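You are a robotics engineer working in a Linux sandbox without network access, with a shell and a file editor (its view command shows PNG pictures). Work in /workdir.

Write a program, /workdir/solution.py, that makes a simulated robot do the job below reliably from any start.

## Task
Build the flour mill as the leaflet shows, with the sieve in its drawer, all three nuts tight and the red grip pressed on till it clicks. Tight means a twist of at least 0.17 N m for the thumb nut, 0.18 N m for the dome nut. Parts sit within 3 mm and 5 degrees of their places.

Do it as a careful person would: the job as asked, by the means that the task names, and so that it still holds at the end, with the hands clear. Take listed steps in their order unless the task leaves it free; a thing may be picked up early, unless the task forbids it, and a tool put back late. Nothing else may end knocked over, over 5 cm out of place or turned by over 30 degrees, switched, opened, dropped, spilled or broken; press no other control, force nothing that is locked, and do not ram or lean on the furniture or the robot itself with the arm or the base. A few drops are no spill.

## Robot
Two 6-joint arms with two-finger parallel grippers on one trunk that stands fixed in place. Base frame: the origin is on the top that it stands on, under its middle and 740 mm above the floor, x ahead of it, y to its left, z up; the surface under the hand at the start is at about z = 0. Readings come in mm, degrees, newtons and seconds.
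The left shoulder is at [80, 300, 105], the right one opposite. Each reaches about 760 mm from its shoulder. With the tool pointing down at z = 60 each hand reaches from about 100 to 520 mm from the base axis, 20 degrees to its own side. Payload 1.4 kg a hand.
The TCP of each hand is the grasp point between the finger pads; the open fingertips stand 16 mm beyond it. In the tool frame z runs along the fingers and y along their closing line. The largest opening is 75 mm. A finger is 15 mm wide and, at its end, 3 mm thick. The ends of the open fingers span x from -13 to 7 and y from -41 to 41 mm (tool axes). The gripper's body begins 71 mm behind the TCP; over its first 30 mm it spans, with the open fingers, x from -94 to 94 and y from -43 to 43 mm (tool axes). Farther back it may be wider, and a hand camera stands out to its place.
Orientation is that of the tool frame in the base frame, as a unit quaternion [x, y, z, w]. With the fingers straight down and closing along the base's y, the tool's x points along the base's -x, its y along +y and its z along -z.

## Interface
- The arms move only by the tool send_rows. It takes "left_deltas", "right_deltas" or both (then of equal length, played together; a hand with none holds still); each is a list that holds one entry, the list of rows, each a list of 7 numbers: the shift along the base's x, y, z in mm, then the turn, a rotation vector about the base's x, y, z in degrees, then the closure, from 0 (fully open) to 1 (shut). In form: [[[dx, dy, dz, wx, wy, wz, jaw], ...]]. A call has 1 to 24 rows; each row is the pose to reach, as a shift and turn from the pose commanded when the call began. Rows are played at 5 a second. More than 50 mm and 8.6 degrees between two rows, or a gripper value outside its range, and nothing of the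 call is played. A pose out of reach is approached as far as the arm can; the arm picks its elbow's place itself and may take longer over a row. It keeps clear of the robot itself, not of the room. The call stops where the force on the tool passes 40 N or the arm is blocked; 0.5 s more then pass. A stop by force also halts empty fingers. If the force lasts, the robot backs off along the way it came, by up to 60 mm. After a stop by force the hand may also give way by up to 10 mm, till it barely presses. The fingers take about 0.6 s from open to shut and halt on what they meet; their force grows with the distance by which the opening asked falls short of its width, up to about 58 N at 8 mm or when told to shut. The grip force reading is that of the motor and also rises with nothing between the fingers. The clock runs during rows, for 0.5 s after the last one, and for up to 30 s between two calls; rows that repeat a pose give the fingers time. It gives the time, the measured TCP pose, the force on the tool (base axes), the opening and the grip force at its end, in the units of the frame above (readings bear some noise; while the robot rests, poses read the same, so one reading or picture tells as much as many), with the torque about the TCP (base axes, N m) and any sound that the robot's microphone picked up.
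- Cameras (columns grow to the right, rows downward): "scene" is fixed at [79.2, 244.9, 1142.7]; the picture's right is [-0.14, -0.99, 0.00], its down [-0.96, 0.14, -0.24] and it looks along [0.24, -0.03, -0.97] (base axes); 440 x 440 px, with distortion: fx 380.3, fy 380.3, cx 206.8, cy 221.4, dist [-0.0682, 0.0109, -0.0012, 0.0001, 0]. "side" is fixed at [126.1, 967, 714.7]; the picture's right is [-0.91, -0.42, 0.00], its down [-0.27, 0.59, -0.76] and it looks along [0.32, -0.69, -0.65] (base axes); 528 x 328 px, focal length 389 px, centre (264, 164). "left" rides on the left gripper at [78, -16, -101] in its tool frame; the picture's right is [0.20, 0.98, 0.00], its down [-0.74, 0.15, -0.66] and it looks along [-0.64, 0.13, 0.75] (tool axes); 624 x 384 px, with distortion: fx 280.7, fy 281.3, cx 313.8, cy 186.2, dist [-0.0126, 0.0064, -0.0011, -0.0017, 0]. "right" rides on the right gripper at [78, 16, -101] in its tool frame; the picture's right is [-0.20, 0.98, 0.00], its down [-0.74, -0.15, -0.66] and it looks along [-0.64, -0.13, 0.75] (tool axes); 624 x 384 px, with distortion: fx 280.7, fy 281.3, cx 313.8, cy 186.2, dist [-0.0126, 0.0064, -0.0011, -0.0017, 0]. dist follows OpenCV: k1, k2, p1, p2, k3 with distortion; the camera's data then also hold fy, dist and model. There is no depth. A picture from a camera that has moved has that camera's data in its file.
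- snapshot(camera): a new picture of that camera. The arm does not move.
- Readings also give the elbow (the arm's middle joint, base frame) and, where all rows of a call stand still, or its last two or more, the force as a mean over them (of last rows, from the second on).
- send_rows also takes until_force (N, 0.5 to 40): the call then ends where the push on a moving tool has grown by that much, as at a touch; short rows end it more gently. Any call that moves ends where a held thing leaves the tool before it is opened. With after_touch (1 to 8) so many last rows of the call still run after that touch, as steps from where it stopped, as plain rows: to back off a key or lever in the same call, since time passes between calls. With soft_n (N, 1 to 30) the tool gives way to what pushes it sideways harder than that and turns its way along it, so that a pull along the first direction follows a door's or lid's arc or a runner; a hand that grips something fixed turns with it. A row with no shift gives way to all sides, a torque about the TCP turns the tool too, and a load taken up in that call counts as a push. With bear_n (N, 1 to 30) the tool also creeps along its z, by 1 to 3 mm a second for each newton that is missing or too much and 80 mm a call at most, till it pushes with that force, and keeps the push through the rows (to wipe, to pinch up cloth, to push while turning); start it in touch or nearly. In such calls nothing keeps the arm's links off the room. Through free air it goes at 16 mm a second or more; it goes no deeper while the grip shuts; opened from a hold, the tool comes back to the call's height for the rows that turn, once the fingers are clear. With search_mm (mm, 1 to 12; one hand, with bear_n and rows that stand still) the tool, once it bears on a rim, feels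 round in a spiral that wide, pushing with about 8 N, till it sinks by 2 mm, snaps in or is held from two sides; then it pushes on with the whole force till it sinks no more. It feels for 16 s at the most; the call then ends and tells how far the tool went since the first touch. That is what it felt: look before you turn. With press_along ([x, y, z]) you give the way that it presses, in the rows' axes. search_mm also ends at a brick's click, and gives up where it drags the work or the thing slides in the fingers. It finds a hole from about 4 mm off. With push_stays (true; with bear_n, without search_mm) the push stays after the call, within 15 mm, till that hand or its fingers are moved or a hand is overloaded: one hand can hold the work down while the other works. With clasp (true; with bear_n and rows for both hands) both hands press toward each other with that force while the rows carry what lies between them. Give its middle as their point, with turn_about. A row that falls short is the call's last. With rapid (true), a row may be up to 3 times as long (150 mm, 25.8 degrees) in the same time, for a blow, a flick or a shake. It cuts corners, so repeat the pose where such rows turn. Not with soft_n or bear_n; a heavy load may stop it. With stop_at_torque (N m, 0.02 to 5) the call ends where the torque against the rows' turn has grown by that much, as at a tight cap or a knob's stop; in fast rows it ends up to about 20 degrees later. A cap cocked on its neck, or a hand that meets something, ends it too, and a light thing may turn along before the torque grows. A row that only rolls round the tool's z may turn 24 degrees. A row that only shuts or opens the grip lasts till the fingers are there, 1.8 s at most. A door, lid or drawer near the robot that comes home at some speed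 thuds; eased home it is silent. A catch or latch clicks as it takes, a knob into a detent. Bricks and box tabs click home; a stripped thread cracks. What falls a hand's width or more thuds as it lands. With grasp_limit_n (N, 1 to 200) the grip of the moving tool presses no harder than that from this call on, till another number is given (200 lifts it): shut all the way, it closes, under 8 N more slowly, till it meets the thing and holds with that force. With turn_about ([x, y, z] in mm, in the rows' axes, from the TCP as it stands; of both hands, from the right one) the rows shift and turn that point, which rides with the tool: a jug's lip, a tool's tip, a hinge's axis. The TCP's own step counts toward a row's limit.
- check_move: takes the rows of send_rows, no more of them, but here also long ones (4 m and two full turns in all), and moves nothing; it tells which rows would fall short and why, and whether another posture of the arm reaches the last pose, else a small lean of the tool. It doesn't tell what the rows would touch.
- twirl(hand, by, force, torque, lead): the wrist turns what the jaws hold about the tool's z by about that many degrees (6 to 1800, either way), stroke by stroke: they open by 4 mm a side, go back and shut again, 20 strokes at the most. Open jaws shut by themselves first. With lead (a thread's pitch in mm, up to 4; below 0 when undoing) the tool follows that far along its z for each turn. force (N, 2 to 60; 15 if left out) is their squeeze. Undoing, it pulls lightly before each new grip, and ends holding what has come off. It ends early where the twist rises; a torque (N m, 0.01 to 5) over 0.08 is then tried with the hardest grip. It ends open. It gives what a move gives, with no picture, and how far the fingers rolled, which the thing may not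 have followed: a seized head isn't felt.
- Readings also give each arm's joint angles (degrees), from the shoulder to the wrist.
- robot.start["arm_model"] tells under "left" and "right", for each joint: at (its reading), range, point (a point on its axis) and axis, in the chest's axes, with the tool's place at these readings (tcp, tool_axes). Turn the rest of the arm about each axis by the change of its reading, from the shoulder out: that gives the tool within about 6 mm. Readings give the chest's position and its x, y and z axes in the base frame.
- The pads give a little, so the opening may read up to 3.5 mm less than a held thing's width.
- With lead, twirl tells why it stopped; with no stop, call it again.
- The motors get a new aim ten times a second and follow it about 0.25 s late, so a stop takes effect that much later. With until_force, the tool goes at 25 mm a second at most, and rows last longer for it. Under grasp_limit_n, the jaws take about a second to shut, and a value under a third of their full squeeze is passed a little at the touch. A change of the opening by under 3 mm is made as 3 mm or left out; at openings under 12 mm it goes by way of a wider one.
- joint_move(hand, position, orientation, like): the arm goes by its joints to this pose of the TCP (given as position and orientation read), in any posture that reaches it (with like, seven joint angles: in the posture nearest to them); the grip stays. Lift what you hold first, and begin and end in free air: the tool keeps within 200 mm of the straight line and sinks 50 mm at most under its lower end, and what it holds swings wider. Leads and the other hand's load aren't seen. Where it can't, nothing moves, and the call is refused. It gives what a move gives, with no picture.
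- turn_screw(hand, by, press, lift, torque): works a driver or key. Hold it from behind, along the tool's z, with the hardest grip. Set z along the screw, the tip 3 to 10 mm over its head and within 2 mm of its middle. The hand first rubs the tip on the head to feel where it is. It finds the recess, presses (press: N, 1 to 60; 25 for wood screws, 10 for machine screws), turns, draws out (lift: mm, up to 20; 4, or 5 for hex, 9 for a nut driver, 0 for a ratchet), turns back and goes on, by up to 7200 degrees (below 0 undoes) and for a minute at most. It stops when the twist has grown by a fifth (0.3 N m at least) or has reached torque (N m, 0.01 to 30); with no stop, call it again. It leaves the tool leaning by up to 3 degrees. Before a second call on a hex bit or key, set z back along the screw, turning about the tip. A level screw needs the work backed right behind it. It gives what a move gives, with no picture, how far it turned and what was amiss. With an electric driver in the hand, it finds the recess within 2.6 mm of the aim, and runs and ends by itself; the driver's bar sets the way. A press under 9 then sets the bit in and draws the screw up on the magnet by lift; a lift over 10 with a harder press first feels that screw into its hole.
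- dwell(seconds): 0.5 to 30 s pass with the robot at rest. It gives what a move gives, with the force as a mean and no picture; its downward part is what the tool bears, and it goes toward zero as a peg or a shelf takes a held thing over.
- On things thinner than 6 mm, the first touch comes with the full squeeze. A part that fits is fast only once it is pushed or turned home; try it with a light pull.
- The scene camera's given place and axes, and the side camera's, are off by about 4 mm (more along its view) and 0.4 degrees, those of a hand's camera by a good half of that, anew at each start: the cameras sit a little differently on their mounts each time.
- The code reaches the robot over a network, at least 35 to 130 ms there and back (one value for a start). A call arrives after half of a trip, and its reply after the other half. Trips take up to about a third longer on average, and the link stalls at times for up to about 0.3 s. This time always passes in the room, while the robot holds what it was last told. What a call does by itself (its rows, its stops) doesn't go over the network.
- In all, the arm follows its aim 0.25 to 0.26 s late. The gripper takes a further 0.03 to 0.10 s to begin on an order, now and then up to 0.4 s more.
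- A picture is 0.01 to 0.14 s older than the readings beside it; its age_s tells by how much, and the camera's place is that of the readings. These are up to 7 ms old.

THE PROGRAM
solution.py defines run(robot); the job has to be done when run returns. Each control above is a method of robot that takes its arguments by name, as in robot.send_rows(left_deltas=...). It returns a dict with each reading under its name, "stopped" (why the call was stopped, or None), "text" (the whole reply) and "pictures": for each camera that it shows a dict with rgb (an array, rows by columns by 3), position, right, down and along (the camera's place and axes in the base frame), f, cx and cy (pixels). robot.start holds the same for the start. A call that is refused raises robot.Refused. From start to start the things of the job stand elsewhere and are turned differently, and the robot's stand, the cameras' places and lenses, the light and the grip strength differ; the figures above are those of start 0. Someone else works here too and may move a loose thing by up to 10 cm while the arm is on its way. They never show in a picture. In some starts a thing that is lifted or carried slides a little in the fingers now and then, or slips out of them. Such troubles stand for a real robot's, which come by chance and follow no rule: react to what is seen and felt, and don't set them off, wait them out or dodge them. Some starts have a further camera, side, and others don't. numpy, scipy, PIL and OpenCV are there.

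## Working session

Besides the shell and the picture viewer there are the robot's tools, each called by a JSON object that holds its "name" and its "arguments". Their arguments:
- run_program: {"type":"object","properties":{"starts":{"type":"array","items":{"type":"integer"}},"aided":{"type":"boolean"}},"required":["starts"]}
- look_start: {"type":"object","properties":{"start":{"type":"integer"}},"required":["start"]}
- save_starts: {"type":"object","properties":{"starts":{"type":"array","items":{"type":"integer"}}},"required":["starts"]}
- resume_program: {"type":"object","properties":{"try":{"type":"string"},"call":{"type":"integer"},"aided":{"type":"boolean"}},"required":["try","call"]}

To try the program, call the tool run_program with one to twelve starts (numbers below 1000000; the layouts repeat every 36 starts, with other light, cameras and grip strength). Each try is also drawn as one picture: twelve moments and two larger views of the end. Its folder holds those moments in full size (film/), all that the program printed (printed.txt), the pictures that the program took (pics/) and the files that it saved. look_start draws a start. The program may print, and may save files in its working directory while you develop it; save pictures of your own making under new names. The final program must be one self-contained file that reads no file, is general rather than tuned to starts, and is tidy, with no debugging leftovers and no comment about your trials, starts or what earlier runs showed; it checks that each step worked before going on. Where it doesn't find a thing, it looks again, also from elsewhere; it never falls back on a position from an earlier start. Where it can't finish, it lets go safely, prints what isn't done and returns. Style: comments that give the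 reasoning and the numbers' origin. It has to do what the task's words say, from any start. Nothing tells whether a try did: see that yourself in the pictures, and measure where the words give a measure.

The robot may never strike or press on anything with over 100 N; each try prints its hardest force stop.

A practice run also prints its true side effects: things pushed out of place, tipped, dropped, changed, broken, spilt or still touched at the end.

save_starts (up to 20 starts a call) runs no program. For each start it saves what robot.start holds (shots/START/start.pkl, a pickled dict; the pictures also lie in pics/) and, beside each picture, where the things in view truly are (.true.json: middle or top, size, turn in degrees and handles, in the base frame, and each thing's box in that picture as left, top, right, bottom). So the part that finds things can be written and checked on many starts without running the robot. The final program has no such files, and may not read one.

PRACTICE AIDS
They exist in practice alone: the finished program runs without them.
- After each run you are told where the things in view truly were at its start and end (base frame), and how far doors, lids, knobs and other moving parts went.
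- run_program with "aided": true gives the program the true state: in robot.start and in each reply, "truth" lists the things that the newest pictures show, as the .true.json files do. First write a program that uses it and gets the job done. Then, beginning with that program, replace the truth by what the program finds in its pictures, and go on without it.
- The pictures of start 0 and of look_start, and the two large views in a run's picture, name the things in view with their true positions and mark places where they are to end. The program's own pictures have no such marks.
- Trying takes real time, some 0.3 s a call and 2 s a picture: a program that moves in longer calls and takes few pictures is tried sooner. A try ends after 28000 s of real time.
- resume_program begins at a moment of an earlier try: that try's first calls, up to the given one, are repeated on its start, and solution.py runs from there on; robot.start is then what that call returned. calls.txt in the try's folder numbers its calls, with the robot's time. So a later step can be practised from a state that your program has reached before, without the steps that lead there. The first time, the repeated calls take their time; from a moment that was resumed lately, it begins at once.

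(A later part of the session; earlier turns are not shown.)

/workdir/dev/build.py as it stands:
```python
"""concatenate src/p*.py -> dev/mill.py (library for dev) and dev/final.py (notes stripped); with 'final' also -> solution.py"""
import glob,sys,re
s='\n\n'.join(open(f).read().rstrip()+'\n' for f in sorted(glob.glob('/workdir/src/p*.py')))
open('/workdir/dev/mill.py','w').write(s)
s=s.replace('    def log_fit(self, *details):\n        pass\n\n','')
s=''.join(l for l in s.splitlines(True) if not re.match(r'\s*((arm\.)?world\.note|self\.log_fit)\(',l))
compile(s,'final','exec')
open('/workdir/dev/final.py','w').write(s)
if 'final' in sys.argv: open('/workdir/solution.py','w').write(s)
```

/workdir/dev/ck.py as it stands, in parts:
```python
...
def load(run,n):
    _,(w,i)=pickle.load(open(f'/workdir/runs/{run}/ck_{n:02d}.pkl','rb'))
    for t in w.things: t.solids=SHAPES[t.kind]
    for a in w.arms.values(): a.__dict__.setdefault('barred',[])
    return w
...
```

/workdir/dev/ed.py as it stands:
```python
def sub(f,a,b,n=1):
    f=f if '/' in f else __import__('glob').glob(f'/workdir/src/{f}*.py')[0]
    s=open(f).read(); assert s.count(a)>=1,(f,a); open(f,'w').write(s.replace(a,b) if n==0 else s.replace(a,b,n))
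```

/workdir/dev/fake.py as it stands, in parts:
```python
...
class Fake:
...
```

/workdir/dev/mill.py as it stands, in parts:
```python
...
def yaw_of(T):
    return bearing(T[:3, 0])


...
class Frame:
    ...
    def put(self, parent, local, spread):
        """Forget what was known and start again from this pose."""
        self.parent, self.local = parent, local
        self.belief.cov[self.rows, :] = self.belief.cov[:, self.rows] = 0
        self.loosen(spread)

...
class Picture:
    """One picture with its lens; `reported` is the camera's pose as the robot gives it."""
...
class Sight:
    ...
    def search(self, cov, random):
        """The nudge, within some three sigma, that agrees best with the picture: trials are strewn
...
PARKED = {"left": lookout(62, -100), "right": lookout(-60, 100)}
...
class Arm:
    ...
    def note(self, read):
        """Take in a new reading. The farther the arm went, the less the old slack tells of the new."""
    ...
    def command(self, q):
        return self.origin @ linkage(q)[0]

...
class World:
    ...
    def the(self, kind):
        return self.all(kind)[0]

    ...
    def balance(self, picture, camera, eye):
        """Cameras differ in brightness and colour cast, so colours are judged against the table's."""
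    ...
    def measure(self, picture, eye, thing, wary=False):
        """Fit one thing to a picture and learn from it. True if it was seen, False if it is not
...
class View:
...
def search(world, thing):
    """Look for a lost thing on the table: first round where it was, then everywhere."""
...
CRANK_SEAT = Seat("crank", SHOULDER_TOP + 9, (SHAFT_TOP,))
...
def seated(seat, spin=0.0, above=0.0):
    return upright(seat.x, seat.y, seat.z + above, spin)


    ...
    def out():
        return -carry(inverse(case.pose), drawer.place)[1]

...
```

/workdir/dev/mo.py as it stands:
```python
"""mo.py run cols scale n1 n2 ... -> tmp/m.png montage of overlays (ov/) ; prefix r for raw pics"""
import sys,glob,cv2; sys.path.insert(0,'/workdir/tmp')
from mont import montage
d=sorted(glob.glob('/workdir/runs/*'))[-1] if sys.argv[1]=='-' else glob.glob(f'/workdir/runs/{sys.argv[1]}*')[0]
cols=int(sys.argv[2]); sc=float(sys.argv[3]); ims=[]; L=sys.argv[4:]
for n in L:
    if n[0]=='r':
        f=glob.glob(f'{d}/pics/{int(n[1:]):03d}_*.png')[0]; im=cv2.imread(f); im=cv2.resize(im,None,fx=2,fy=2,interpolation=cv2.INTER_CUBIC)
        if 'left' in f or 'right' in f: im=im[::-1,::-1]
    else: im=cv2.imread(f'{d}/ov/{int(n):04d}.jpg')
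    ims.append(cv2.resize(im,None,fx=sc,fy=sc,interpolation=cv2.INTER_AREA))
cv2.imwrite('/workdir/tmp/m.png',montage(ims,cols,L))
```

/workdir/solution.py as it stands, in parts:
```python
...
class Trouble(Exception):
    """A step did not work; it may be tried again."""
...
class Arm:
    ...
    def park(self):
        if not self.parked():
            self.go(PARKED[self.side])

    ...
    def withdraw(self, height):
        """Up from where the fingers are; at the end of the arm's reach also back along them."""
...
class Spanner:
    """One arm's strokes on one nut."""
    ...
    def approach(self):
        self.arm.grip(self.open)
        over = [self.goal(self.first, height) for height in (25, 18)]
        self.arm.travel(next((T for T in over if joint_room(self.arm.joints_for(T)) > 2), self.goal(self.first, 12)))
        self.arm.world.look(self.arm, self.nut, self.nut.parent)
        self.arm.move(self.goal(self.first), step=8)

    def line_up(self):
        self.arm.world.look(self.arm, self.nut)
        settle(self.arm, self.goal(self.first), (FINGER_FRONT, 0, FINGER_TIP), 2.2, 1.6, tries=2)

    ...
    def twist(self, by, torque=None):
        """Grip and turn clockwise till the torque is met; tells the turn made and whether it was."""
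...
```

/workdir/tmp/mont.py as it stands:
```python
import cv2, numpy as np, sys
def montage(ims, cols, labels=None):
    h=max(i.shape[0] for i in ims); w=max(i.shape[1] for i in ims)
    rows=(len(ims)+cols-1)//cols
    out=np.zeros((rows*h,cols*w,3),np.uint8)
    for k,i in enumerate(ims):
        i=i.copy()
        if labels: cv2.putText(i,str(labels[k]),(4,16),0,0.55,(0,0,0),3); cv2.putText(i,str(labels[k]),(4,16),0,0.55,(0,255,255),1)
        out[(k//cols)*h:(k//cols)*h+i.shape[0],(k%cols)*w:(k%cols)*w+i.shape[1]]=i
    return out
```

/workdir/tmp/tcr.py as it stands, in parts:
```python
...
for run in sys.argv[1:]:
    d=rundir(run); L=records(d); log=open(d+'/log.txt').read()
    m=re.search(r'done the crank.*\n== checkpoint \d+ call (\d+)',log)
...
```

{"name": "run_program", "arguments": {"starts": [360,361,363,364,365,367,368,369,370], "aided": false}}

```text
start 360: the program ran to its end; ended at 1457 s after 967 calls; force stops 0; side effects: none; picture: runs/059_start360/film.png
truly, at the start (base frame, mm): mill case middle [398.0, 226.0, 85.0], turned -91.0 degrees; flour drawer middle [185.0, 432.0, 24.0], turned 13.0 degrees; flour sieve middle [353.0, 386.0, 10.0], turned 175.0 degrees; mill shaft middle [480.0, 94.0, 72.0], turned -89.0 degrees; grinding cone middle [227.0, 244.0, 13.0], turned 120.0 degrees; grinding ring middle [264.0, 83.0, 14.0], turned 20.0 degrees; mill hopper middle [476.0, -16.0, 23.0], turned -91.0 degrees; pillar middle [368.0, 91.0, 41.0], turned -89.0 degrees; pillar middle [424.0, 93.0, 41.0], turned -89.0 degrees; bridge bar middle [390.0, 584.0, 5.0], turned 3.0 degrees; bearing bush middle [154.0, 114.0, 9.0], turned 124.0 degrees; copper spacer middle [450.0, -101.0, 5.0], turned -49.0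 degrees; crank middle [607.0, 546.0, 12.0], turned 104.0 degrees; thumb nut middle [309.0, 2.0, 6.0], turned -82.0 degrees; thumb nut middle [372.0, -57.0, 6.0], turned -23.0 degrees; dome nut middle [208.0, -104.0, 12.0], turned -16.0 degrees
truly, at the end (base frame, mm): mill case middle [415.0, 249.0, 85.0], turned -143.0 degrees; flour drawer middle [403.0, 267.0, 36.0], turned -143.0 degrees; flour sieve middle [410.0, 257.0, 46.0], turned 37.0 degrees; mill shaft middle [414.0, 249.0, 133.0], turned -36.0 degrees; grinding cone middle [415.0, 249.0, 100.0], turned -170.0 degrees; grinding ring middle [415.0, 250.0, 88.0], turned 12.0 degrees; mill hopper middle [415.0, 250.0, 117.0], turned -68.0 degrees; pillar middle [370.0, 216.0, 110.0], turned -35.0 degrees; pillar middle [459.0, 283.0, 110.0], turned -85.0 degrees; bridge bar middle [415.0, 249.0, 151.0], turned 37.0 degrees; bearing bush middle [414.0, 249.0, 156.0], turned -128.0 degrees; copper spacer middle [414.0, 249.0, 172.0], turned 62.0 degrees; crank middle [381.0, 222.0, 188.0], turned -142.0 degrees; thumb nut middle [370.0, 216.0, 162.0], turned -81.0 degrees; thumb nut middle [459.0, 283.0, 162.0], turned -18.0 degrees; dome nut middle [413.0, 249.0, 200.0], turned 24.0 degrees
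Trying again: the bridge has slipped out of the fingers.
Trying again: the thumb nut is not where it was.
The mill is built.

start 361: the program ran to its end; ended at 1530 s after 987 calls; force stops 0; side effects: none; picture: runs/059_start361/film.png
truly, at the start (base frame, mm): mill case middle [423.0, 29.0, 85.0], turned -96.0 degrees; flour drawer middle [219.0, 224.0, 24.0], turned -76.0 degrees; flour sieve middle [623.0, 333.0, 10.0], turned 81.0 degrees; mill shaft middle [423.0, -105.0, 72.0], turned -87.0 degrees; grinding cone middle [224.0, -126.0, 13.0], turned 29.0 degrees; grinding ring middle [144.0, 12.0, 14.0], turned 51.0 degrees; mill hopper middle [562.0, -258.0, 23.0], turned 5.0 degrees; pillar middle [311.0, -110.0, 41.0], turned -87.0 degrees; pillar middle [367.0, -107.0, 41.0], turned -87.0 degrees; bridge bar middle [308.0, 365.0, 5.0], turned -5.0 degrees; bearing bush middle [228.0, -70.0, 9.0], turned 104.0 degrees; copper spacer middle [147.0, -194.0, 5.0], turned -98.0 degrees; crank middle [435.0, 317.0, 12.0], turned -86.0 degrees; thumb nut middle [276.0, -13.0, 6.0], turned -99.0 degrees; thumb nut middle [134.0, -98.0, 6.0], turned 139.0 degrees; dome nut middle [485.0, -113.0, 12.0], turned -117.0 degrees
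truly, at the end (base frame, mm): mill case middle [371.0, 39.0, 85.0], turned -176.0 degrees; flour drawer middle [370.0, 60.0, 36.0], turned -176.0 degrees; flour sieve middle [372.0, 49.0, 46.0], turned 4.0 degrees; mill shaft middle [370.0, 40.0, 133.0], turned -109.0 degrees; grinding cone middle [371.0, 39.0, 100.0], turned 54.0 degrees; grinding ring middle [372.0, 39.0, 88.0], turned 69.0 degrees; mill hopper middle [372.0, 39.0, 117.0], turned 42.0 degrees; pillar middle [316.0, 35.0, 110.0], turned -56.0 degrees; pillar middle [427.0, 43.0, 110.0], turned -100.0 degrees; bridge bar middle [371.0, 40.0, 151.0], turned 4.0 degrees; bearing bush middle [371.0, 40.0, 156.0], turned 109.0 degrees; copper spacer middle [370.0, 40.0, 172.0], turned -47.0 degrees; crank middle [328.0, 35.0, 188.0], turned -174.0 degrees; thumb nut middle [315.0, 35.0, 162.0], turned 173.0 degrees; thumb nut middle [427.0, 44.0, 162.0], turned 138.0 degrees; dome nut middle [370.0, 41.0, 200.0], turned -147.0 degrees
Trying again: the sieve is not between the fingers.
The mill is built.

start 363: the program ran to its end; ended at 1521 s after 951 calls; force stops 0; side effects: none; picture: runs/059_start363/film.png
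truly, at the start (base frame, mm): mill case middle [390.0, 73.0, 85.0], turned -93.0 degrees; flour drawer middle [217.0, 225.0, 24.0], turned 98.0 degrees; flour sieve middle [416.0, 240.0, 10.0], turned 166.0 degrees; mill shaft middle [447.0, -56.0, 72.0], turned -92.0 degrees; grinding cone middle [451.0, -261.0, 13.0], turned 145.0 degrees; grinding ring middle [246.0, -44.0, 14.0], turned -176.0 degrees; mill hopper middle [462.0, -148.0, 23.0], turned -92.0 degrees; pillar middle [335.0, -52.0, 41.0], turned -92.0 degrees; pillar middle [391.0, -54.0, 41.0], turned -92.0 degrees; bridge bar middle [349.0, 363.0, 5.0], turned 155.0 degrees; bearing bush middle [147.0, 38.0, 9.0], turned 139.0 degrees; copper spacer middle [368.0, -171.0, 5.0], turned 21.0 degrees; crank middle [598.0, 385.0, 12.0], turned -180.0 degrees; thumb nut middle [309.0, -139.0, 6.0], turned -102.0 degrees; thumb nut middle [497.0, 65.0, 6.0], turned -1.0 degrees; dome nut middle [230.0, 48.0, 12.0], turned 121.0 degrees
truly, at the end (base frame, mm): mill case middle [392.0, 151.0, 85.0], turned -69.0 degrees; flour drawer middle [373.0, 144.0, 36.0], turned -69.0 degrees; flour sieve middle [383.0, 148.0, 46.0], turned 111.0 degrees; mill shaft middle [392.0, 150.0, 133.0], turned -38.0 degrees; grinding cone middle [392.0, 151.0, 100.0], turned -114.0 degrees; grinding ring middle [392.0, 150.0, 88.0], turned -80.0 degrees; mill hopper middle [392.0, 150.0, 117.0], turned -81.0 degrees; pillar middle [412.0, 99.0, 110.0], turned -53.0 degrees; pillar middle [371.0, 203.0, 110.0], turned -98.0 degrees; bridge bar middle [391.0, 151.0, 151.0], turned 111.0 degrees; bearing bush middle [392.0, 151.0, 156.0], turned -173.0 degrees; copper spacer middle [393.0, 150.0, 172.0], turned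 90.0 degrees; crank middle [403.0, 110.0, 189.0], turned -75.0 degrees; thumb nut middle [412.0, 99.0, 162.0], turned -95.0 degrees; thumb nut middle [371.0, 203.0, 162.0], turned -108.0 degrees; dome nut middle [392.0, 150.0, 200.0], turned 119.0 degrees
Trying again: the hopper is not between the fingers.
Trying again: the dome nut has slipped out of the fingers.
Trying again: out of reach.
The mill is built.

start 364: the program ran to its end; ended at 1378 s after 908 calls; force stops 0; side effects: none; picture: runs/059_start364/film.png
truly, at the start (base frame, mm): mill case middle [429.0, 138.0, 85.0], turned -87.0 degrees; flour drawer middle [223.0, 237.0, 24.0], turned 109.0 degrees; flour sieve middle [370.0, 323.0, 10.0], turned -178.0 degrees; mill shaft middle [484.0, -1.0, 72.0], turned -87.0 degrees; grinding cone middle [244.0, -26.0, 13.0], turned -117.0 degrees; grinding ring middle [337.0, -122.0, 14.0], turned 51.0 degrees; mill hopper middle [461.0, -114.0, 23.0], turned -103.0 degrees; pillar middle [373.0, -7.0, 41.0], turned -87.0 degrees; pillar middle [429.0, -4.0, 41.0], turned -87.0 degrees; bridge bar middle [196.0, 426.0, 5.0], turned -35.0 degrees; bearing bush middle [388.0, -211.0, 9.0], turned -68.0 degrees; copper spacer middle [107.0, -127.0, 5.0], turned -11.0 degrees; crank middle [539.0, 401.0, 12.0], turned 70.0 degrees; thumb nut middle [246.0, 119.0, 6.0], turned -50.0 degrees; thumb nut middle [183.0, -198.0, 6.0], turned 136.0 degrees; dome nut middle [477.0, -212.0, 12.0], turned 77.0 degrees
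truly, at the end (base frame, mm): mill case middle [407.0, 176.0, 85.0], turned -157.0 degrees; flour drawer middle [400.0, 195.0, 36.0], turned -157.0 degrees; flour sieve middle [405.0, 185.0, 46.0], turned 24.0 degrees; mill shaft middle [407.0, 176.0, 133.0], turned 97.0 degrees; grinding cone middle [407.0, 176.0, 100.0], turned 69.0 degrees; grinding ring middle [408.0, 176.0, 88.0], turned 43.0 degrees; mill hopper middle [408.0, 176.0, 117.0], turned -93.0 degrees; pillar middle [356.0, 154.0, 110.0], turned -38.0 degrees; pillar middle [459.0, 198.0, 110.0], turned -82.0 degrees; bridge bar middle [408.0, 176.0, 151.0], turned 24.0 degrees; bearing bush middle [407.0, 177.0, 156.0], turned -51.0 degrees; copper spacer middle [407.0, 176.0, 172.0], turned -97.0 degrees; crank middle [368.0, 159.0, 189.0], turned -155.0 degrees; thumb nut middle [356.0, 154.0, 162.0], turned -59.0 degrees; thumb nut middle [459.0, 198.0, 162.0], turned 157.0 degrees; dome nut middle [406.0, 177.0, 200.0], turned -73.0 degrees
The mill is built.

start 365: the program ran to its end; ended at 1499 s after 975 calls; force stops 0; side effects: none; picture: runs/059_start365/film.png
truly, at the start (base frame, mm): mill case middle [261.0, 333.0, 85.0], turned 103.0 degrees; flour drawer middle [312.0, 517.0, 24.0], turned -179.0 degrees; flour sieve middle [448.0, 363.0, 10.0], turned 5.0 degrees; mill shaft middle [479.0, 200.0, 72.0], turned -85.0 degrees; grinding cone middle [76.0, 139.0, 13.0], turned -93.0 degrees; grinding ring middle [376.0, 92.0, 14.0], turned -102.0 degrees; mill hopper middle [528.0, 42.0, 23.0], turned -148.0 degrees; pillar middle [368.0, 189.0, 41.0], turned -85.0 degrees; pillar middle [423.0, 194.0, 41.0], turned -85.0 degrees; bridge bar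 middle [133.0, 558.0, 5.0], turned 39.0 degrees; bearing bush middle [137.0, 91.0, 9.0], turned 66.0 degrees; copper spacer middle [299.0, 43.0, 5.0], turned -170.0 degrees; crank middle [516.0, 651.0, 12.0], turned -125.0 degrees; thumb nut middle [226.0, 180.0, 6.0], turned -63.0 degrees; thumb nut middle [423.0, -5.0, 6.0], turned 98.0 degrees; dome nut middle [441.0, 273.0, 12.0], turned -179.0 degrees
truly, at the end (base frame, mm): mill case middle [365.0, 334.0, 85.0], turned 156.0 degrees; flour drawer middle [373.0, 352.0, 36.0], turned 156.0 degrees; flour sieve middle [368.0, 342.0, 46.0], turned -24.0 degrees; mill shaft middle [364.0, 335.0, 133.0], turned 67.0 degrees; grinding cone middle [365.0, 334.0, 100.0], turned 110.0 degrees; grinding ring middle [364.0, 334.0, 88.0], turned -67.0 degrees; mill hopper middle [363.0, 334.0, 117.0], turned -111.0 degrees; pillar middle [313.0, 356.0, 110.0], turned -63.0 degrees; pillar middle [416.0, 311.0, 110.0], turned -117.0 degrees; bridge bar middle [364.0, 334.0, 151.0], turned -24.0 degrees; bearing bush middle [364.0, 335.0, 156.0], turned 141.0 degrees; copper spacer middle [363.0, 335.0, 172.0], turned 52.0 degrees; crank middle [325.0, 352.0, 188.0], turned 157.0 degrees; thumb nut middle [416.0, 311.0, 162.0], turned -50.0 degrees; thumb nut middle [313.0, 356.0, 162.0], turned 137.0 degrees; dome nut middle [363.0, 336.0, 200.0], turned -88.0 degrees
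Trying again: the thumb nut is not where it was.
Trying again: out of reach.
The mill is built.

start 367: the program ran to its end; ended at 2083 s after 1285 calls; force stops 0; side effects: none; picture: runs/059_start367/film.png
truly, at the start (base frame, mm): mill case middle [406.0, 38.0, 85.0], turned -97.0 degrees; flour drawer middle [262.0, 231.0, 24.0], turned -100.0 degrees; flour sieve middle [417.0, 266.0, 10.0], turned -93.0 degrees; mill shaft middle [449.0, -111.0, 72.0], turned -95.0 degrees; grinding cone middle [272.0, 19.0, 13.0], turned 114.0 degrees; grinding ring middle [156.0, -209.0, 14.0], turned -112.0 degrees; mill hopper middle [588.0, -270.0, 23.0], turned -3.0 degrees; pillar middle [337.0, -101.0, 41.0], turned -95.0 degrees; pillar middle [393.0, -106.0, 41.0], turned -95.0 degrees; bridge bar middle [407.0, 374.0, 5.0], turned 1.0 degrees; bearing bush middle [154.0, -1.0, 9.0], turned -161.0 degrees; copper spacer middle [210.0, -113.0, 5.0], turned 82.0 degrees; crank middle [601.0, 335.0, 12.0], turned 86.0 degrees; thumb nut middle [388.0, -237.0, 6.0], turned -94.0 degrees; thumb nut middle [271.0, -157.0, 6.0], turned -155.0 degrees; dome nut middle [212.0, 56.0, 12.0], turned -37.0 degrees
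truly, at the end (base frame, mm): mill case middle [401.0, 58.0, 85.0], turned -166.0 degrees; flour drawer middle [396.0, 78.0, 36.0], turned -166.0 degrees; flour sieve middle [398.0, 67.0, 46.0], turned -166.0 degrees; mill shaft middle [400.0, 58.0, 133.0], turned 151.0 degrees; grinding cone middle [401.0, 57.0, 100.0], turned -28.0 degrees; grinding ring middle [402.0, 58.0, 88.0], turned -68.0 degrees; mill hopper middle [402.0, 59.0, 117.0], turned 89.0 degrees; pillar middle [347.0, 43.0, 110.0], turned -76.0 degrees; pillar middle [456.0, 71.0, 110.0], turned -92.0 degrees; bridge bar middle [401.0, 58.0, 151.0], turned 14.0 degrees; bearing bush middle [400.0, 58.0, 156.0], turned -121.0 degrees; copper spacer middle [399.0, 58.0, 172.0], turned 44.0 degrees; crank middle [360.0, 44.0, 188.0], turned -160.0 degrees; thumb nut middle [347.0, 44.0, 162.0], turned -82.0 degrees; thumb nut middle [455.0, 72.0, 162.0], turned -159.0 degrees; dome nut middle [399.0, 58.0, 200.0], turned 126.0 degrees
Trying again: the hopper is not where it was.
Trying again: the bush does not go on.
Trying again: the bush does not go on.
Trying again: the dome nut is not where it was.
Trying again: the dome nut is not where it was.
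Trying again: the grip does not go on.
Trying again: the grip does not go on.
The mill is built.

start 368: the program ran to its end; ended at 1495 s after 907 calls; force stops 0; side effects: none; picture: runs/059_start368/film.png
truly, at the start (base frame, mm): mill case middle [423.0, 41.0, 85.0], turned -100.0 degrees; flour drawer middle [207.0, 61.0, 24.0], turned -130.0 degrees; flour sieve middle [396.0, 260.0, 10.0], turned -172.0 degrees; mill shaft middle [456.0, -89.0, 72.0], turned -88.0 degrees; grinding cone middle [134.0, -147.0, 13.0], turned -149.0 degrees; grinding ring middle [364.0, -173.0, 14.0], turned -93.0 degrees; mill hopper middle [518.0, -277.0, 23.0], turned -21.0 degrees; pillar middle [344.0, -94.0, 41.0], turned -88.0 degrees; pillar middle [400.0, -91.0, 41.0], turned -88.0 degrees; bridge bar middle [271.0, 273.0, 5.0], turned 110.0 degrees; bearing bush middle [258.0, -88.0, 9.0], turned 97.0 degrees; copper spacer middle [255.0, -167.0, 5.0], turned -171.0 degrees; crank middle [407.0, 361.0, 12.0], turned -173.0 degrees; thumb nut middle [114.0, -215.0, 6.0], turned -21.0 degrees; thumb nut middle [437.0, -184.0, 6.0], turned -81.0 degrees; dome nut middle [144.0, -85.0, 12.0], turned -137.0 degrees
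truly, at the end (base frame, mm): mill case middle [408.0, 56.0, 85.0], turned -82.0 degrees; flour drawer middle [388.0, 53.0, 36.0], turned -82.0 degrees; flour sieve middle [399.0, 55.0, 46.0], turned -82.0 degrees; mill shaft middle [407.0, 55.0, 133.0], turned 30.0 degrees; grinding cone middle [408.0, 56.0, 100.0], turned 64.0 degrees; grinding ring middle [408.0, 56.0, 88.0], turned -84.0 degrees; mill hopper middle [408.0, 56.0, 117.0], turned 16.0 degrees; pillar middle [416.0, 0.0, 110.0], turned -53.0 degrees; pillar middle [400.0, 111.0, 110.0], turned -113.0 degrees; bridge bar middle [408.0, 56.0, 151.0], turned 98.0 degrees; bearing bush middle [407.0, 55.0, 156.0], turned 113.0 degrees; copper spacer middle [407.0, 55.0, 172.0], turned 10.0 degrees; crank middle [412.0, 13.0, 188.0], turned -83.0 degrees; thumb nut middle [400.0, 111.0, 162.0], turned 30.0 degrees; thumb nut middle [416.0, 0.0, 162.0], turned -95.0 degrees; dome nut middle [407.0, 54.0, 200.0], turned -26.0 degrees
Trying again: the thumb nut seems to lie where neither hand gets at it.
Trying again: the thumb nut seems to lie where neither hand gets at it.
The mill is built.

start 369: the program ran to its end; ended at 1459 s after 927 calls; force stops 0; side effects: none; picture: runs/059_start369/film.png
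truly, at the start (base frame, mm): mill case middle [416.0, 40.0, 85.0], turned -101.0 degrees; flour drawer middle [197.0, 226.0, 24.0], turned 175.0 degrees; flour sieve middle [342.0, 238.0, 10.0], turned -28.0 degrees; mill shaft middle [473.0, -106.0, 72.0], turned -86.0 degrees; grinding cone middle [207.0, 77.0, 13.0], turned 136.0 degrees; grinding ring middle [314.0, -223.0, 14.0], turned -106.0 degrees; mill hopper middle [493.0, -241.0, 23.0], turned -1.0 degrees; pillar middle [361.0, -114.0, 41.0], turned -86.0 degrees; pillar middle [417.0, -110.0, 41.0], turned -86.0 degrees; bridge bar middle [415.0, 353.0, 5.0], turned -180.0 degrees; bearing bush middle [275.0, -75.0, 9.0], turned 1.0 degrees; copper spacer middle [252.0, 18.0, 5.0], turned 162.0 degrees; crank middle [567.0, 356.0, 12.0], turned 178.0 degrees; thumb nut middle [231.0, -156.0, 6.0], turned -3.0 degrees; thumb nut middle [274.0, -310.0, 6.0], turned -167.0 degrees; dome nut middle [207.0, -59.0, 12.0], turned 10.0 degrees
truly, at the end (base frame, mm): mill case middle [387.0, 55.0, 85.0], turned -161.0 degrees; flour drawer middle [380.0, 74.0, 36.0], turned -161.0 degrees; flour sieve middle [383.0, 63.0, 46.0], turned 19.0 degrees; mill shaft middle [386.0, 55.0, 133.0], turned 19.0 degrees; grinding cone middle [387.0, 55.0, 100.0], turned -71.0 degrees; grinding ring middle [387.0, 55.0, 88.0], turned -132.0 degrees; mill hopper middle [388.0, 55.0, 117.0], turned 51.0 degrees; pillar middle [334.0, 37.0, 110.0], turned -57.0 degrees; pillar middle [440.0, 73.0, 110.0], turned -94.0 degrees; bridge bar middle [387.0, 55.0, 151.0], turned -161.0 degrees; bearing bush middle [386.0, 55.0, 156.0], turned 4.0 degrees; copper spacer middle [385.0, 56.0, 172.0], turned -27.0 degrees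; crank middle [346.0, 40.0, 188.0], turned -159.0 degrees; thumb nut middle [334.0, 37.0, 162.0], turned -17.0 degrees; thumb nut middle [440.0, 73.0, 162.0], turned -124.0 degrees; dome nut middle [384.0, 55.0, 200.0], turned 87.0 degrees
Trying again: the ring is not down.
Trying again: the spacer does not go on.
The mill is built.

start 370: the program ran to its end; ended at 1583 s after 1038 calls; force stops 0; side effects: none; picture: runs/059_start370/film.png
truly, at the start (base frame, mm): mill case middle [389.0, 328.0, 85.0], turned -83.0 degrees; flour drawer middle [157.0, 483.0, 24.0], turned 93.0 degrees; flour sieve middle [322.0, 494.0, 10.0], turned -6.0 degrees; mill shaft middle [481.0, 199.0, 72.0], turned -89.0 degrees; grinding cone middle [199.0, 337.0, 13.0], turned -74.0 degrees; grinding ring middle [264.0, 169.0, 14.0], turned 13.0 degrees; mill hopper middle [486.0, 36.0, 23.0], turned 114.0 degrees; pillar middle [369.0, 197.0, 41.0], turned -89.0 degrees; pillar middle [425.0, 198.0, 41.0], turned -89.0 degrees; bridge bar middle [311.0, 641.0, 5.0], turned -15.0 degrees; bearing bush middle [183.0, -9.0, 9.0], turned 77.0 degrees; copper spacer middle [175.0, 134.0, 5.0], turned 7.0 degrees; crank middle [551.0, 619.0, 12.0], turned -159.0 degrees; thumb nut middle [296.0, 93.0, 6.0], turned -36.0 degrees; thumb nut middle [62.0, 135.0, 6.0], turned -117.0 degrees; dome nut middle [251.0, 258.0, 12.0], turned 36.0 degrees
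truly, at the end (base frame, mm): mill case middle [354.0, 342.0, 85.0], turned -127.0 degrees; flour drawer middle [339.0, 356.0, 36.0], turned -127.0 degrees; flour sieve middle [347.0, 348.0, 46.0], turned -127.0 degrees; grinding cone middle [354.0, 341.0, 100.0], turned 46.0 degrees; grinding ring middle [354.0, 342.0, 88.0], turned 20.0 degrees; mill hopper middle [354.0, 341.0, 117.0], turned 151.0 degrees; pillar middle [320.0, 298.0, 110.0], turned -51.0 degrees; pillar middle [388.0, 387.0, 110.0], turned -82.0 degrees; bridge bar middle [354.0, 342.0, 151.0], turned 53.0 degrees; bearing bush middle [354.0, 341.0, 156.0], turned 158.0 degrees; copper spacer middle [354.0, 340.0, 172.0], turned 120.0 degrees; crank middle [329.0, 307.0, 188.0], turned -127.0 degrees; thumb nut middle [320.0, 298.0, 162.0], turned -29.0 degrees; thumb nut middle [388.0, 387.0, 162.0], turned -73.0 degrees; dome nut middle [354.0, 339.0, 200.0], turned -22.0 degrees; crank grip middle [303.0, 272.0, 204.0], turned 174.0 degrees
Trying again: the grip does not go on.
The mill is built.
```

```bash
cd /workdir; export PYTHONPATH=$PYTHONPATH:/workdir/tmp:/workdir/dev:/workdir/src OMP_NUM_THREADS=1; for s in 363 367; do L=$(ls runs/059_start$s/pics/*.png | xargs -n1 basename | sort -n | tail -n 8); echo $L; tail -n 32 runs/059_start$s/calls.txt | awk '{printf "%s:%s:%s ", $1,$2,substr($4,1,4)}'; echo; python dev/mo.py 059_start$s 4 0.32 $(echo "$L" | sed 's/_.*//; s/^/r/'); cp tmp/m.png tmp/m$s.png; done; python -c "
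import cv2,numpy as np
cv2.imwrite('tmp/m.png',np.vstack([cv2.imread('tmp/m363.png'),cv2.imread('tmp/m367.png')]))"
```

```text
974_right.png 976_right.png 978_right.png 981_right.png 988_right.png 996_right.png 1002_left.png 1004_left.png
920:1465.6:snap 921:1471.1:send 922:1471.2:snap 923:1472.4:send 924:1473.4:send 925:1473.5:snap 926:1474.8:send 927:1475.8:send 928:1476.8:send 929:1477.8:send 930:1480.6:send 931:1481.9:send 932:1482.0:snap 933:1486.0:send 934:1488.2:send 935:1490.9:send 936:1491.9:send 937:1492.9:send 938:1494.0:send 939:1495.0:send 940:1495.1:snap 941:1496.4:send 942:1501.9:send 943:1503.5:send 944:1504.6:send 945:1510.2:send 946:1510.3:snap 947:1512.2:send 948:1512.3:snap 949:1513.9:send 950:1519.5:send 951:1521.2:send 
1315_left.png 1318_left.png 1325_left.png 1332_left.png 1336_left.png 1338_left.png 1339_left.png 1345_left.png
1254:2028.5:send 1255:2028.6:snap 1256:2030.0:send 1257:2032.6:send 1258:2034.4:send 1259:2039.8:send 1260:2041.6:send 1261:2042.8:send 1262:2042.9:snap 1263:2046.0:send 1264:2047.9:send 1265:2050.9:send 1266:2051.9:send 1267:2052.9:send 1268:2053.9:send 1269:2054.0:snap 1270:2056.1:send 1271:2057.2:send 1272:2062.6:send 1273:2062.6:snap 1274:2064.8:send 1275:2064.9:snap 1276:2065.3:snap 1277:2066.9:send 1278:2067.9:send 1279:2069.9:send 1280:2070.9:send 1281:2071.9:send 1282:2072.2:snap 1283:2074.4:send 1284:2080.3:send 1285:2082.5:send 
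```

View /workdir/tmp/m.png

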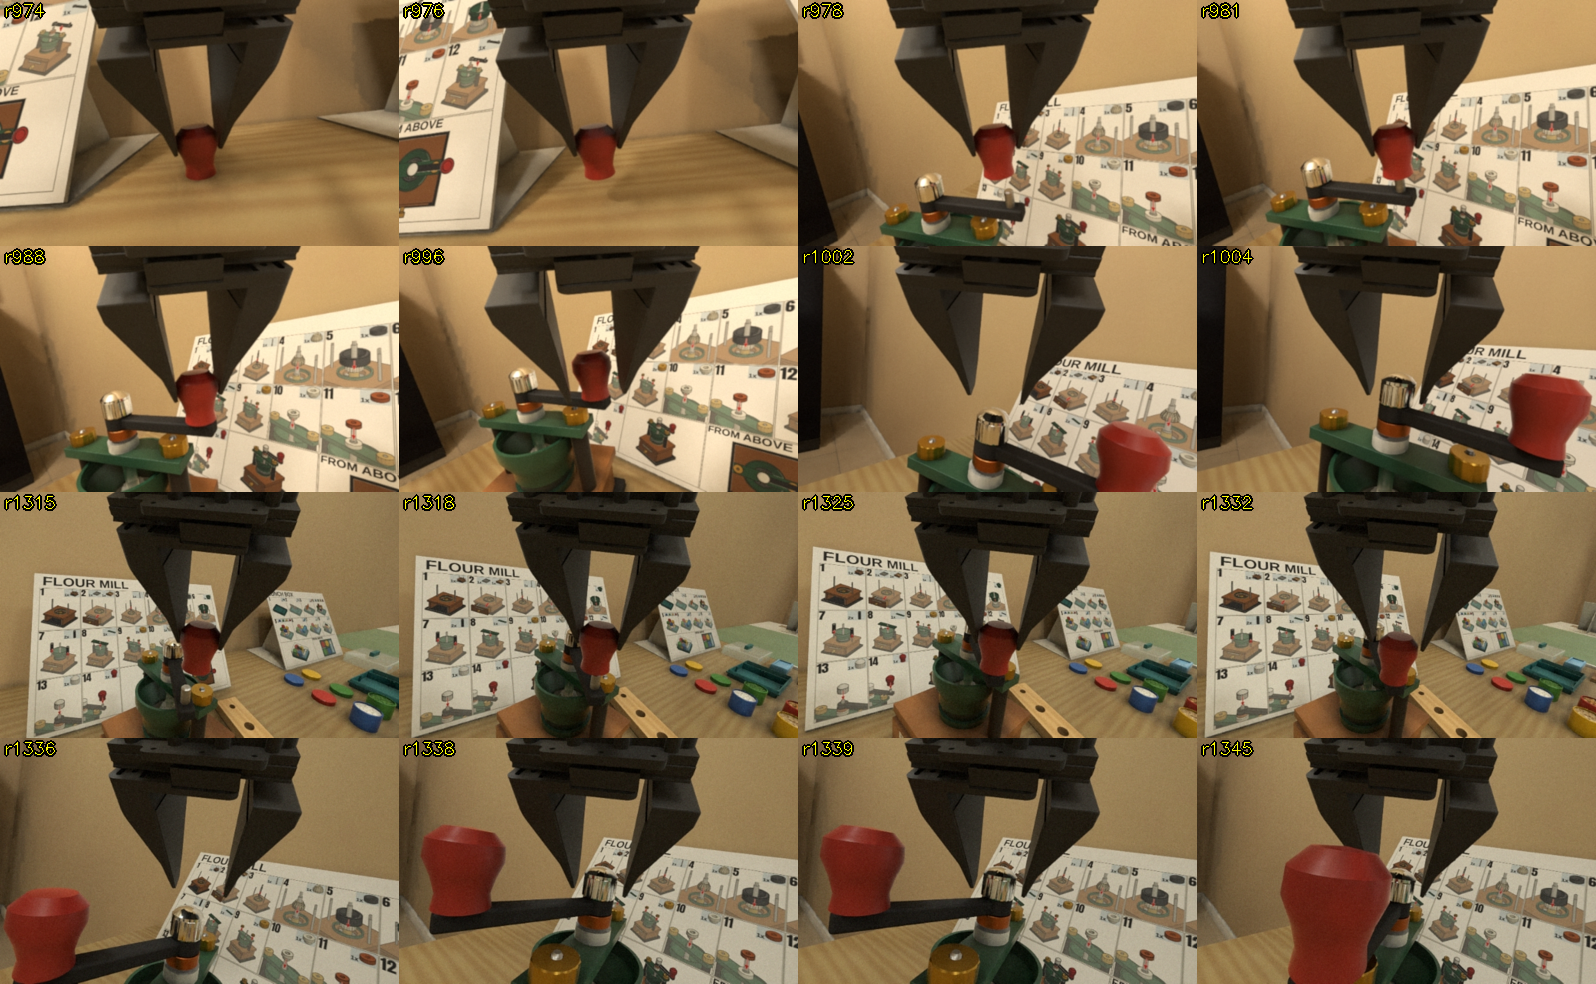

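```bash
cd /workdir; export PYTHONPATH=$PYTHONPATH:/workdir/tmp:/workdir/dev:/workdir/src OMP_NUM_THREADS=1; cat > tmp/oh.py <<'E'
from ck import *
import glob,re,sys
World.note=lambda *a:None
for d in sorted(glob.glob('runs/058_*'))[int(sys.argv[1])::2]:
    f=sorted(glob.glob(d+'/raw/*_scene.pkl'))[-1]; data=pickle.load(open(f,'rb')); data['rgb']=cv2.imread(f[:-3]+'png')[:,:,::-1].copy()
    true=re.search(r'crank rel\([^)]*\) y(-?\d+)',[l for l in open(d+'/log.txt') if l.startswith('END')][0]).group(1); out=[]
    for p in (0,7,-7):
        w=load(d[5:],22)
        for a in w.arms.values(): a.note(a.command(PARKED[a.side]))
        pic=Picture(data); w.balance(pic,'scene',w.overhead.pose); case,crank,grip=map(w.the,('case','crank','grip'))
        crank.put(case,seated(CRANK_SEAT,yaw_of(crank.local)+p),[.8,.8,.5,1,1,8])
        r=[w.measure(pic,w.overhead,t) for t in (case,w.the('bridge'),grip)]; y1=yaw_of(crank.local); r.append(w.measure(pic,w.overhead,crank))
        out.append(''.join({True:'T',False:'F',None:'-'}[x] for x in r)+f' {y1:.1f} {yaw_of(crank.local):.1f} sd{math.sqrt(w.belief.cov[crank.rows,crank.rows][5,5]):.1f}')
    print(d[-3:],'true',true,out,flush=True)
E
timeout 60 python tmp/oh.py 0 & timeout 60 python tmp/oh.py 1; wait; sed -n '/^class View/,/^def /p' src/p62_find.py | head -40
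```

```text
258 true 0 ['TTTT -0.3 -0.1 sd0.8', 'TTTT -0.4 -0.1 sd0.8', 'TTTT -0.5 -0.3 sd0.8']
254 true 1 ['TTTT 1.0 1.1 sd0.8', 'TTTT 1.0 1.2 sd0.8', 'TTTT 1.1 1.5 sd1.3']
265 true -0 ['TTTT -0.9 -0.7 sd0.9', 'TTTT -1.0 -0.7 sd0.9', 'TTTT -1.1 -0.8 sd1.0']
275 true 2 ['TTTT 1.2 1.5 sd0.8', 'TTTT 1.3 1.6 sd0.8', 'TTTT 1.2 1.5 sd0.8']
263 true 3 ['TTTT 2.9 3.1 sd0.8', 'TTTT 3.0 3.2 sd0.8', 'TTTT 2.7 2.9 sd0.9']
282 true 3 ['TTTT 2.2 2.5 sd0.8', 'TTTT 2.3 2.5 sd0.8', 'TTTT 2.1 2.2 sd0.8']
271 true 1 ['TTTT 2.4 2.4 sd0.9', 'TTTT 2.2 2.2 sd0.9', 'TTTT 2.2 2.2 sd0.9']
276 true 3 ['TTTT 2.0 2.6 sd0.8', 'TTTT 1.8 2.4 sd0.8', 'TTTT 2.1 2.6 sd0.8']
283 true -1 ['TTTT -1.6 -1.1 sd0.7', 'TTTT -1.5 -1.0 sd0.7', 'TTTT -1.8 -1.2 sd0.7']
class View:
    """A picture that is kept, with the arms as they stood for it."""

    def __init__(self, world, arm=None):
        self.world, self.picture = world, world.snapshot(arm)
        self.eye = arm.eye if arm else world.overhead
        self.reads = [(a, a.read) for a in world.arms.values()]
        self.settle()

    @contextlib.contextmanager
    def recalled(self):
        now = [(arm, arm.read) for arm, _ in self.reads]
        for arm, read in self.reads:
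            arm.note(read)
        yield
        self.settle()
        for arm, read in now:
            arm.note(read)

    def settle(self):
        """Keep the camera's pose and the robot's shape as they are now believed to have been."""
        self.at, self.robot = self.eye.pose, [(STAND, np.eye(4))]
        for arm, _ in self.reads:
            self.robot += [(hand_solids(round(arm.width, 1)), arm.pose), *link_solids(arm)]
            if arm.eye is not self.eye:
                self.robot.append((PALM.solids, arm.pose))
        self.depth = None

    def hiders(self):
        return self.robot + [(t.solids, t.pose) for t in self.world.things if t.known]

    def weights(self, points):
        """The points' pixels, and how finely each is seen: 0 where it is hidden or out of view."""
        picture = self.picture
        if self.depth is None:
            grid = np.stack(np.meshgrid(*(np.arange(1.5, n, 4) for n in picture.size)), -1)
            depth = cast(self.hiders(), self.at[:3, 3], picture.rays(grid) @ self.at[:3, :3].T)[0]
            self.depth = cv2.erode(np.minimum(depth, 9999).reshape(grid.shape[:2]).astype(np.float32), np.ones((2, 2)))
        rays = (points - self.at[:3, 3]).astype(np.float32)
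        local = rays @ self.at[:3, :3].astype(np.float32)
```

```bash
cd /workdir; export PYTHONPATH=$PYTHONPATH:/workdir/tmp:/workdir/dev:/workdir/src OMP_NUM_THREADS=1; python - <<'E'
from ed import sub
sub('p87','''def fit_grip(world):''','''def check_crank(world):
    """Close by, the grip hides much of the crank. With the hands out of the way, the scene camera shows
    its turn to a degree or so, and 3 degrees are then well within the 5 that are allowed."""
    arm, case, crank = world.builder, world.the("case"), world.the("crank")
    off = yaw_of(crank.local)
    for _ in range(5):
        world.helper.park()
        arm.park()
        crank.put(case, seated(CRANK_SEAT, off), [0.8, 0.8, 0.5, 1, 1, 8])
        picture = world.snapshot()
        for kind in ("case", "bridge", "grip", "crank"):
            world.measure(picture, world.overhead, world.the(kind))
        off = yaw_of(crank.local)
        if abs(off) < 3:
            return
        spanner = Spanner(arm, world.the("dome nut"))
        spanner.approach()
        spanner.line_up()
        off -= spanner.twist(min(max(off, -30), 30))[0]
        arm.withdraw(30)
    raise Trouble("the crank does not point along the bridge")


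def fit_grip(world):''')
sub('p95','''    yield "pointing the crank again", point_crank
''','''    yield "pointing the crank again", point_crank
    yield "checking the crank", check_crank
''')
E
python dev/build.py final; python dev/lint.py; cat > tmp/cc.py <<'E'
from fake import *
import ck,cv2
for run in ('058_start263','058_start254'):
    d='runs/'+run; f=sorted(glob.glob(d+'/raw/*_scene.pkl'))[-1]; data=pickle.load(open(f,'rb')); data['rgb']=cv2.imread(f[:-3]+'png')[:,:,::-1].copy()
    w=ck.load(run,22); R=Fake(); R.w=w; w.robot=R; shots=[]
    for a in w.arms.values(): R.T[a.side]=a.read; a.aim=a.read; R.wd[a.side]=a.width
    def snapshot(camera):
        shots.append(1)
        if len(shots)>1: raise KeyboardInterrupt
        return dict(pictures={camera:data})
    R.snapshot=snapshot
    try: check_crank(w); print(run,'done',yaw_of(w.the('crank').local),R.n)
    except KeyboardInterrupt: print(run,'turned to',yaw_of(w.the('crank').local),R.n)
E
timeout 60 python tmp/cc.py; cp solution.py old/solution_060.py
```

```text
unused local edges eye
undefined set()
3305 lines
058_start263 turned to -0.00039907790283555395 12
058_start254 done 1.0393785864581746 1
```

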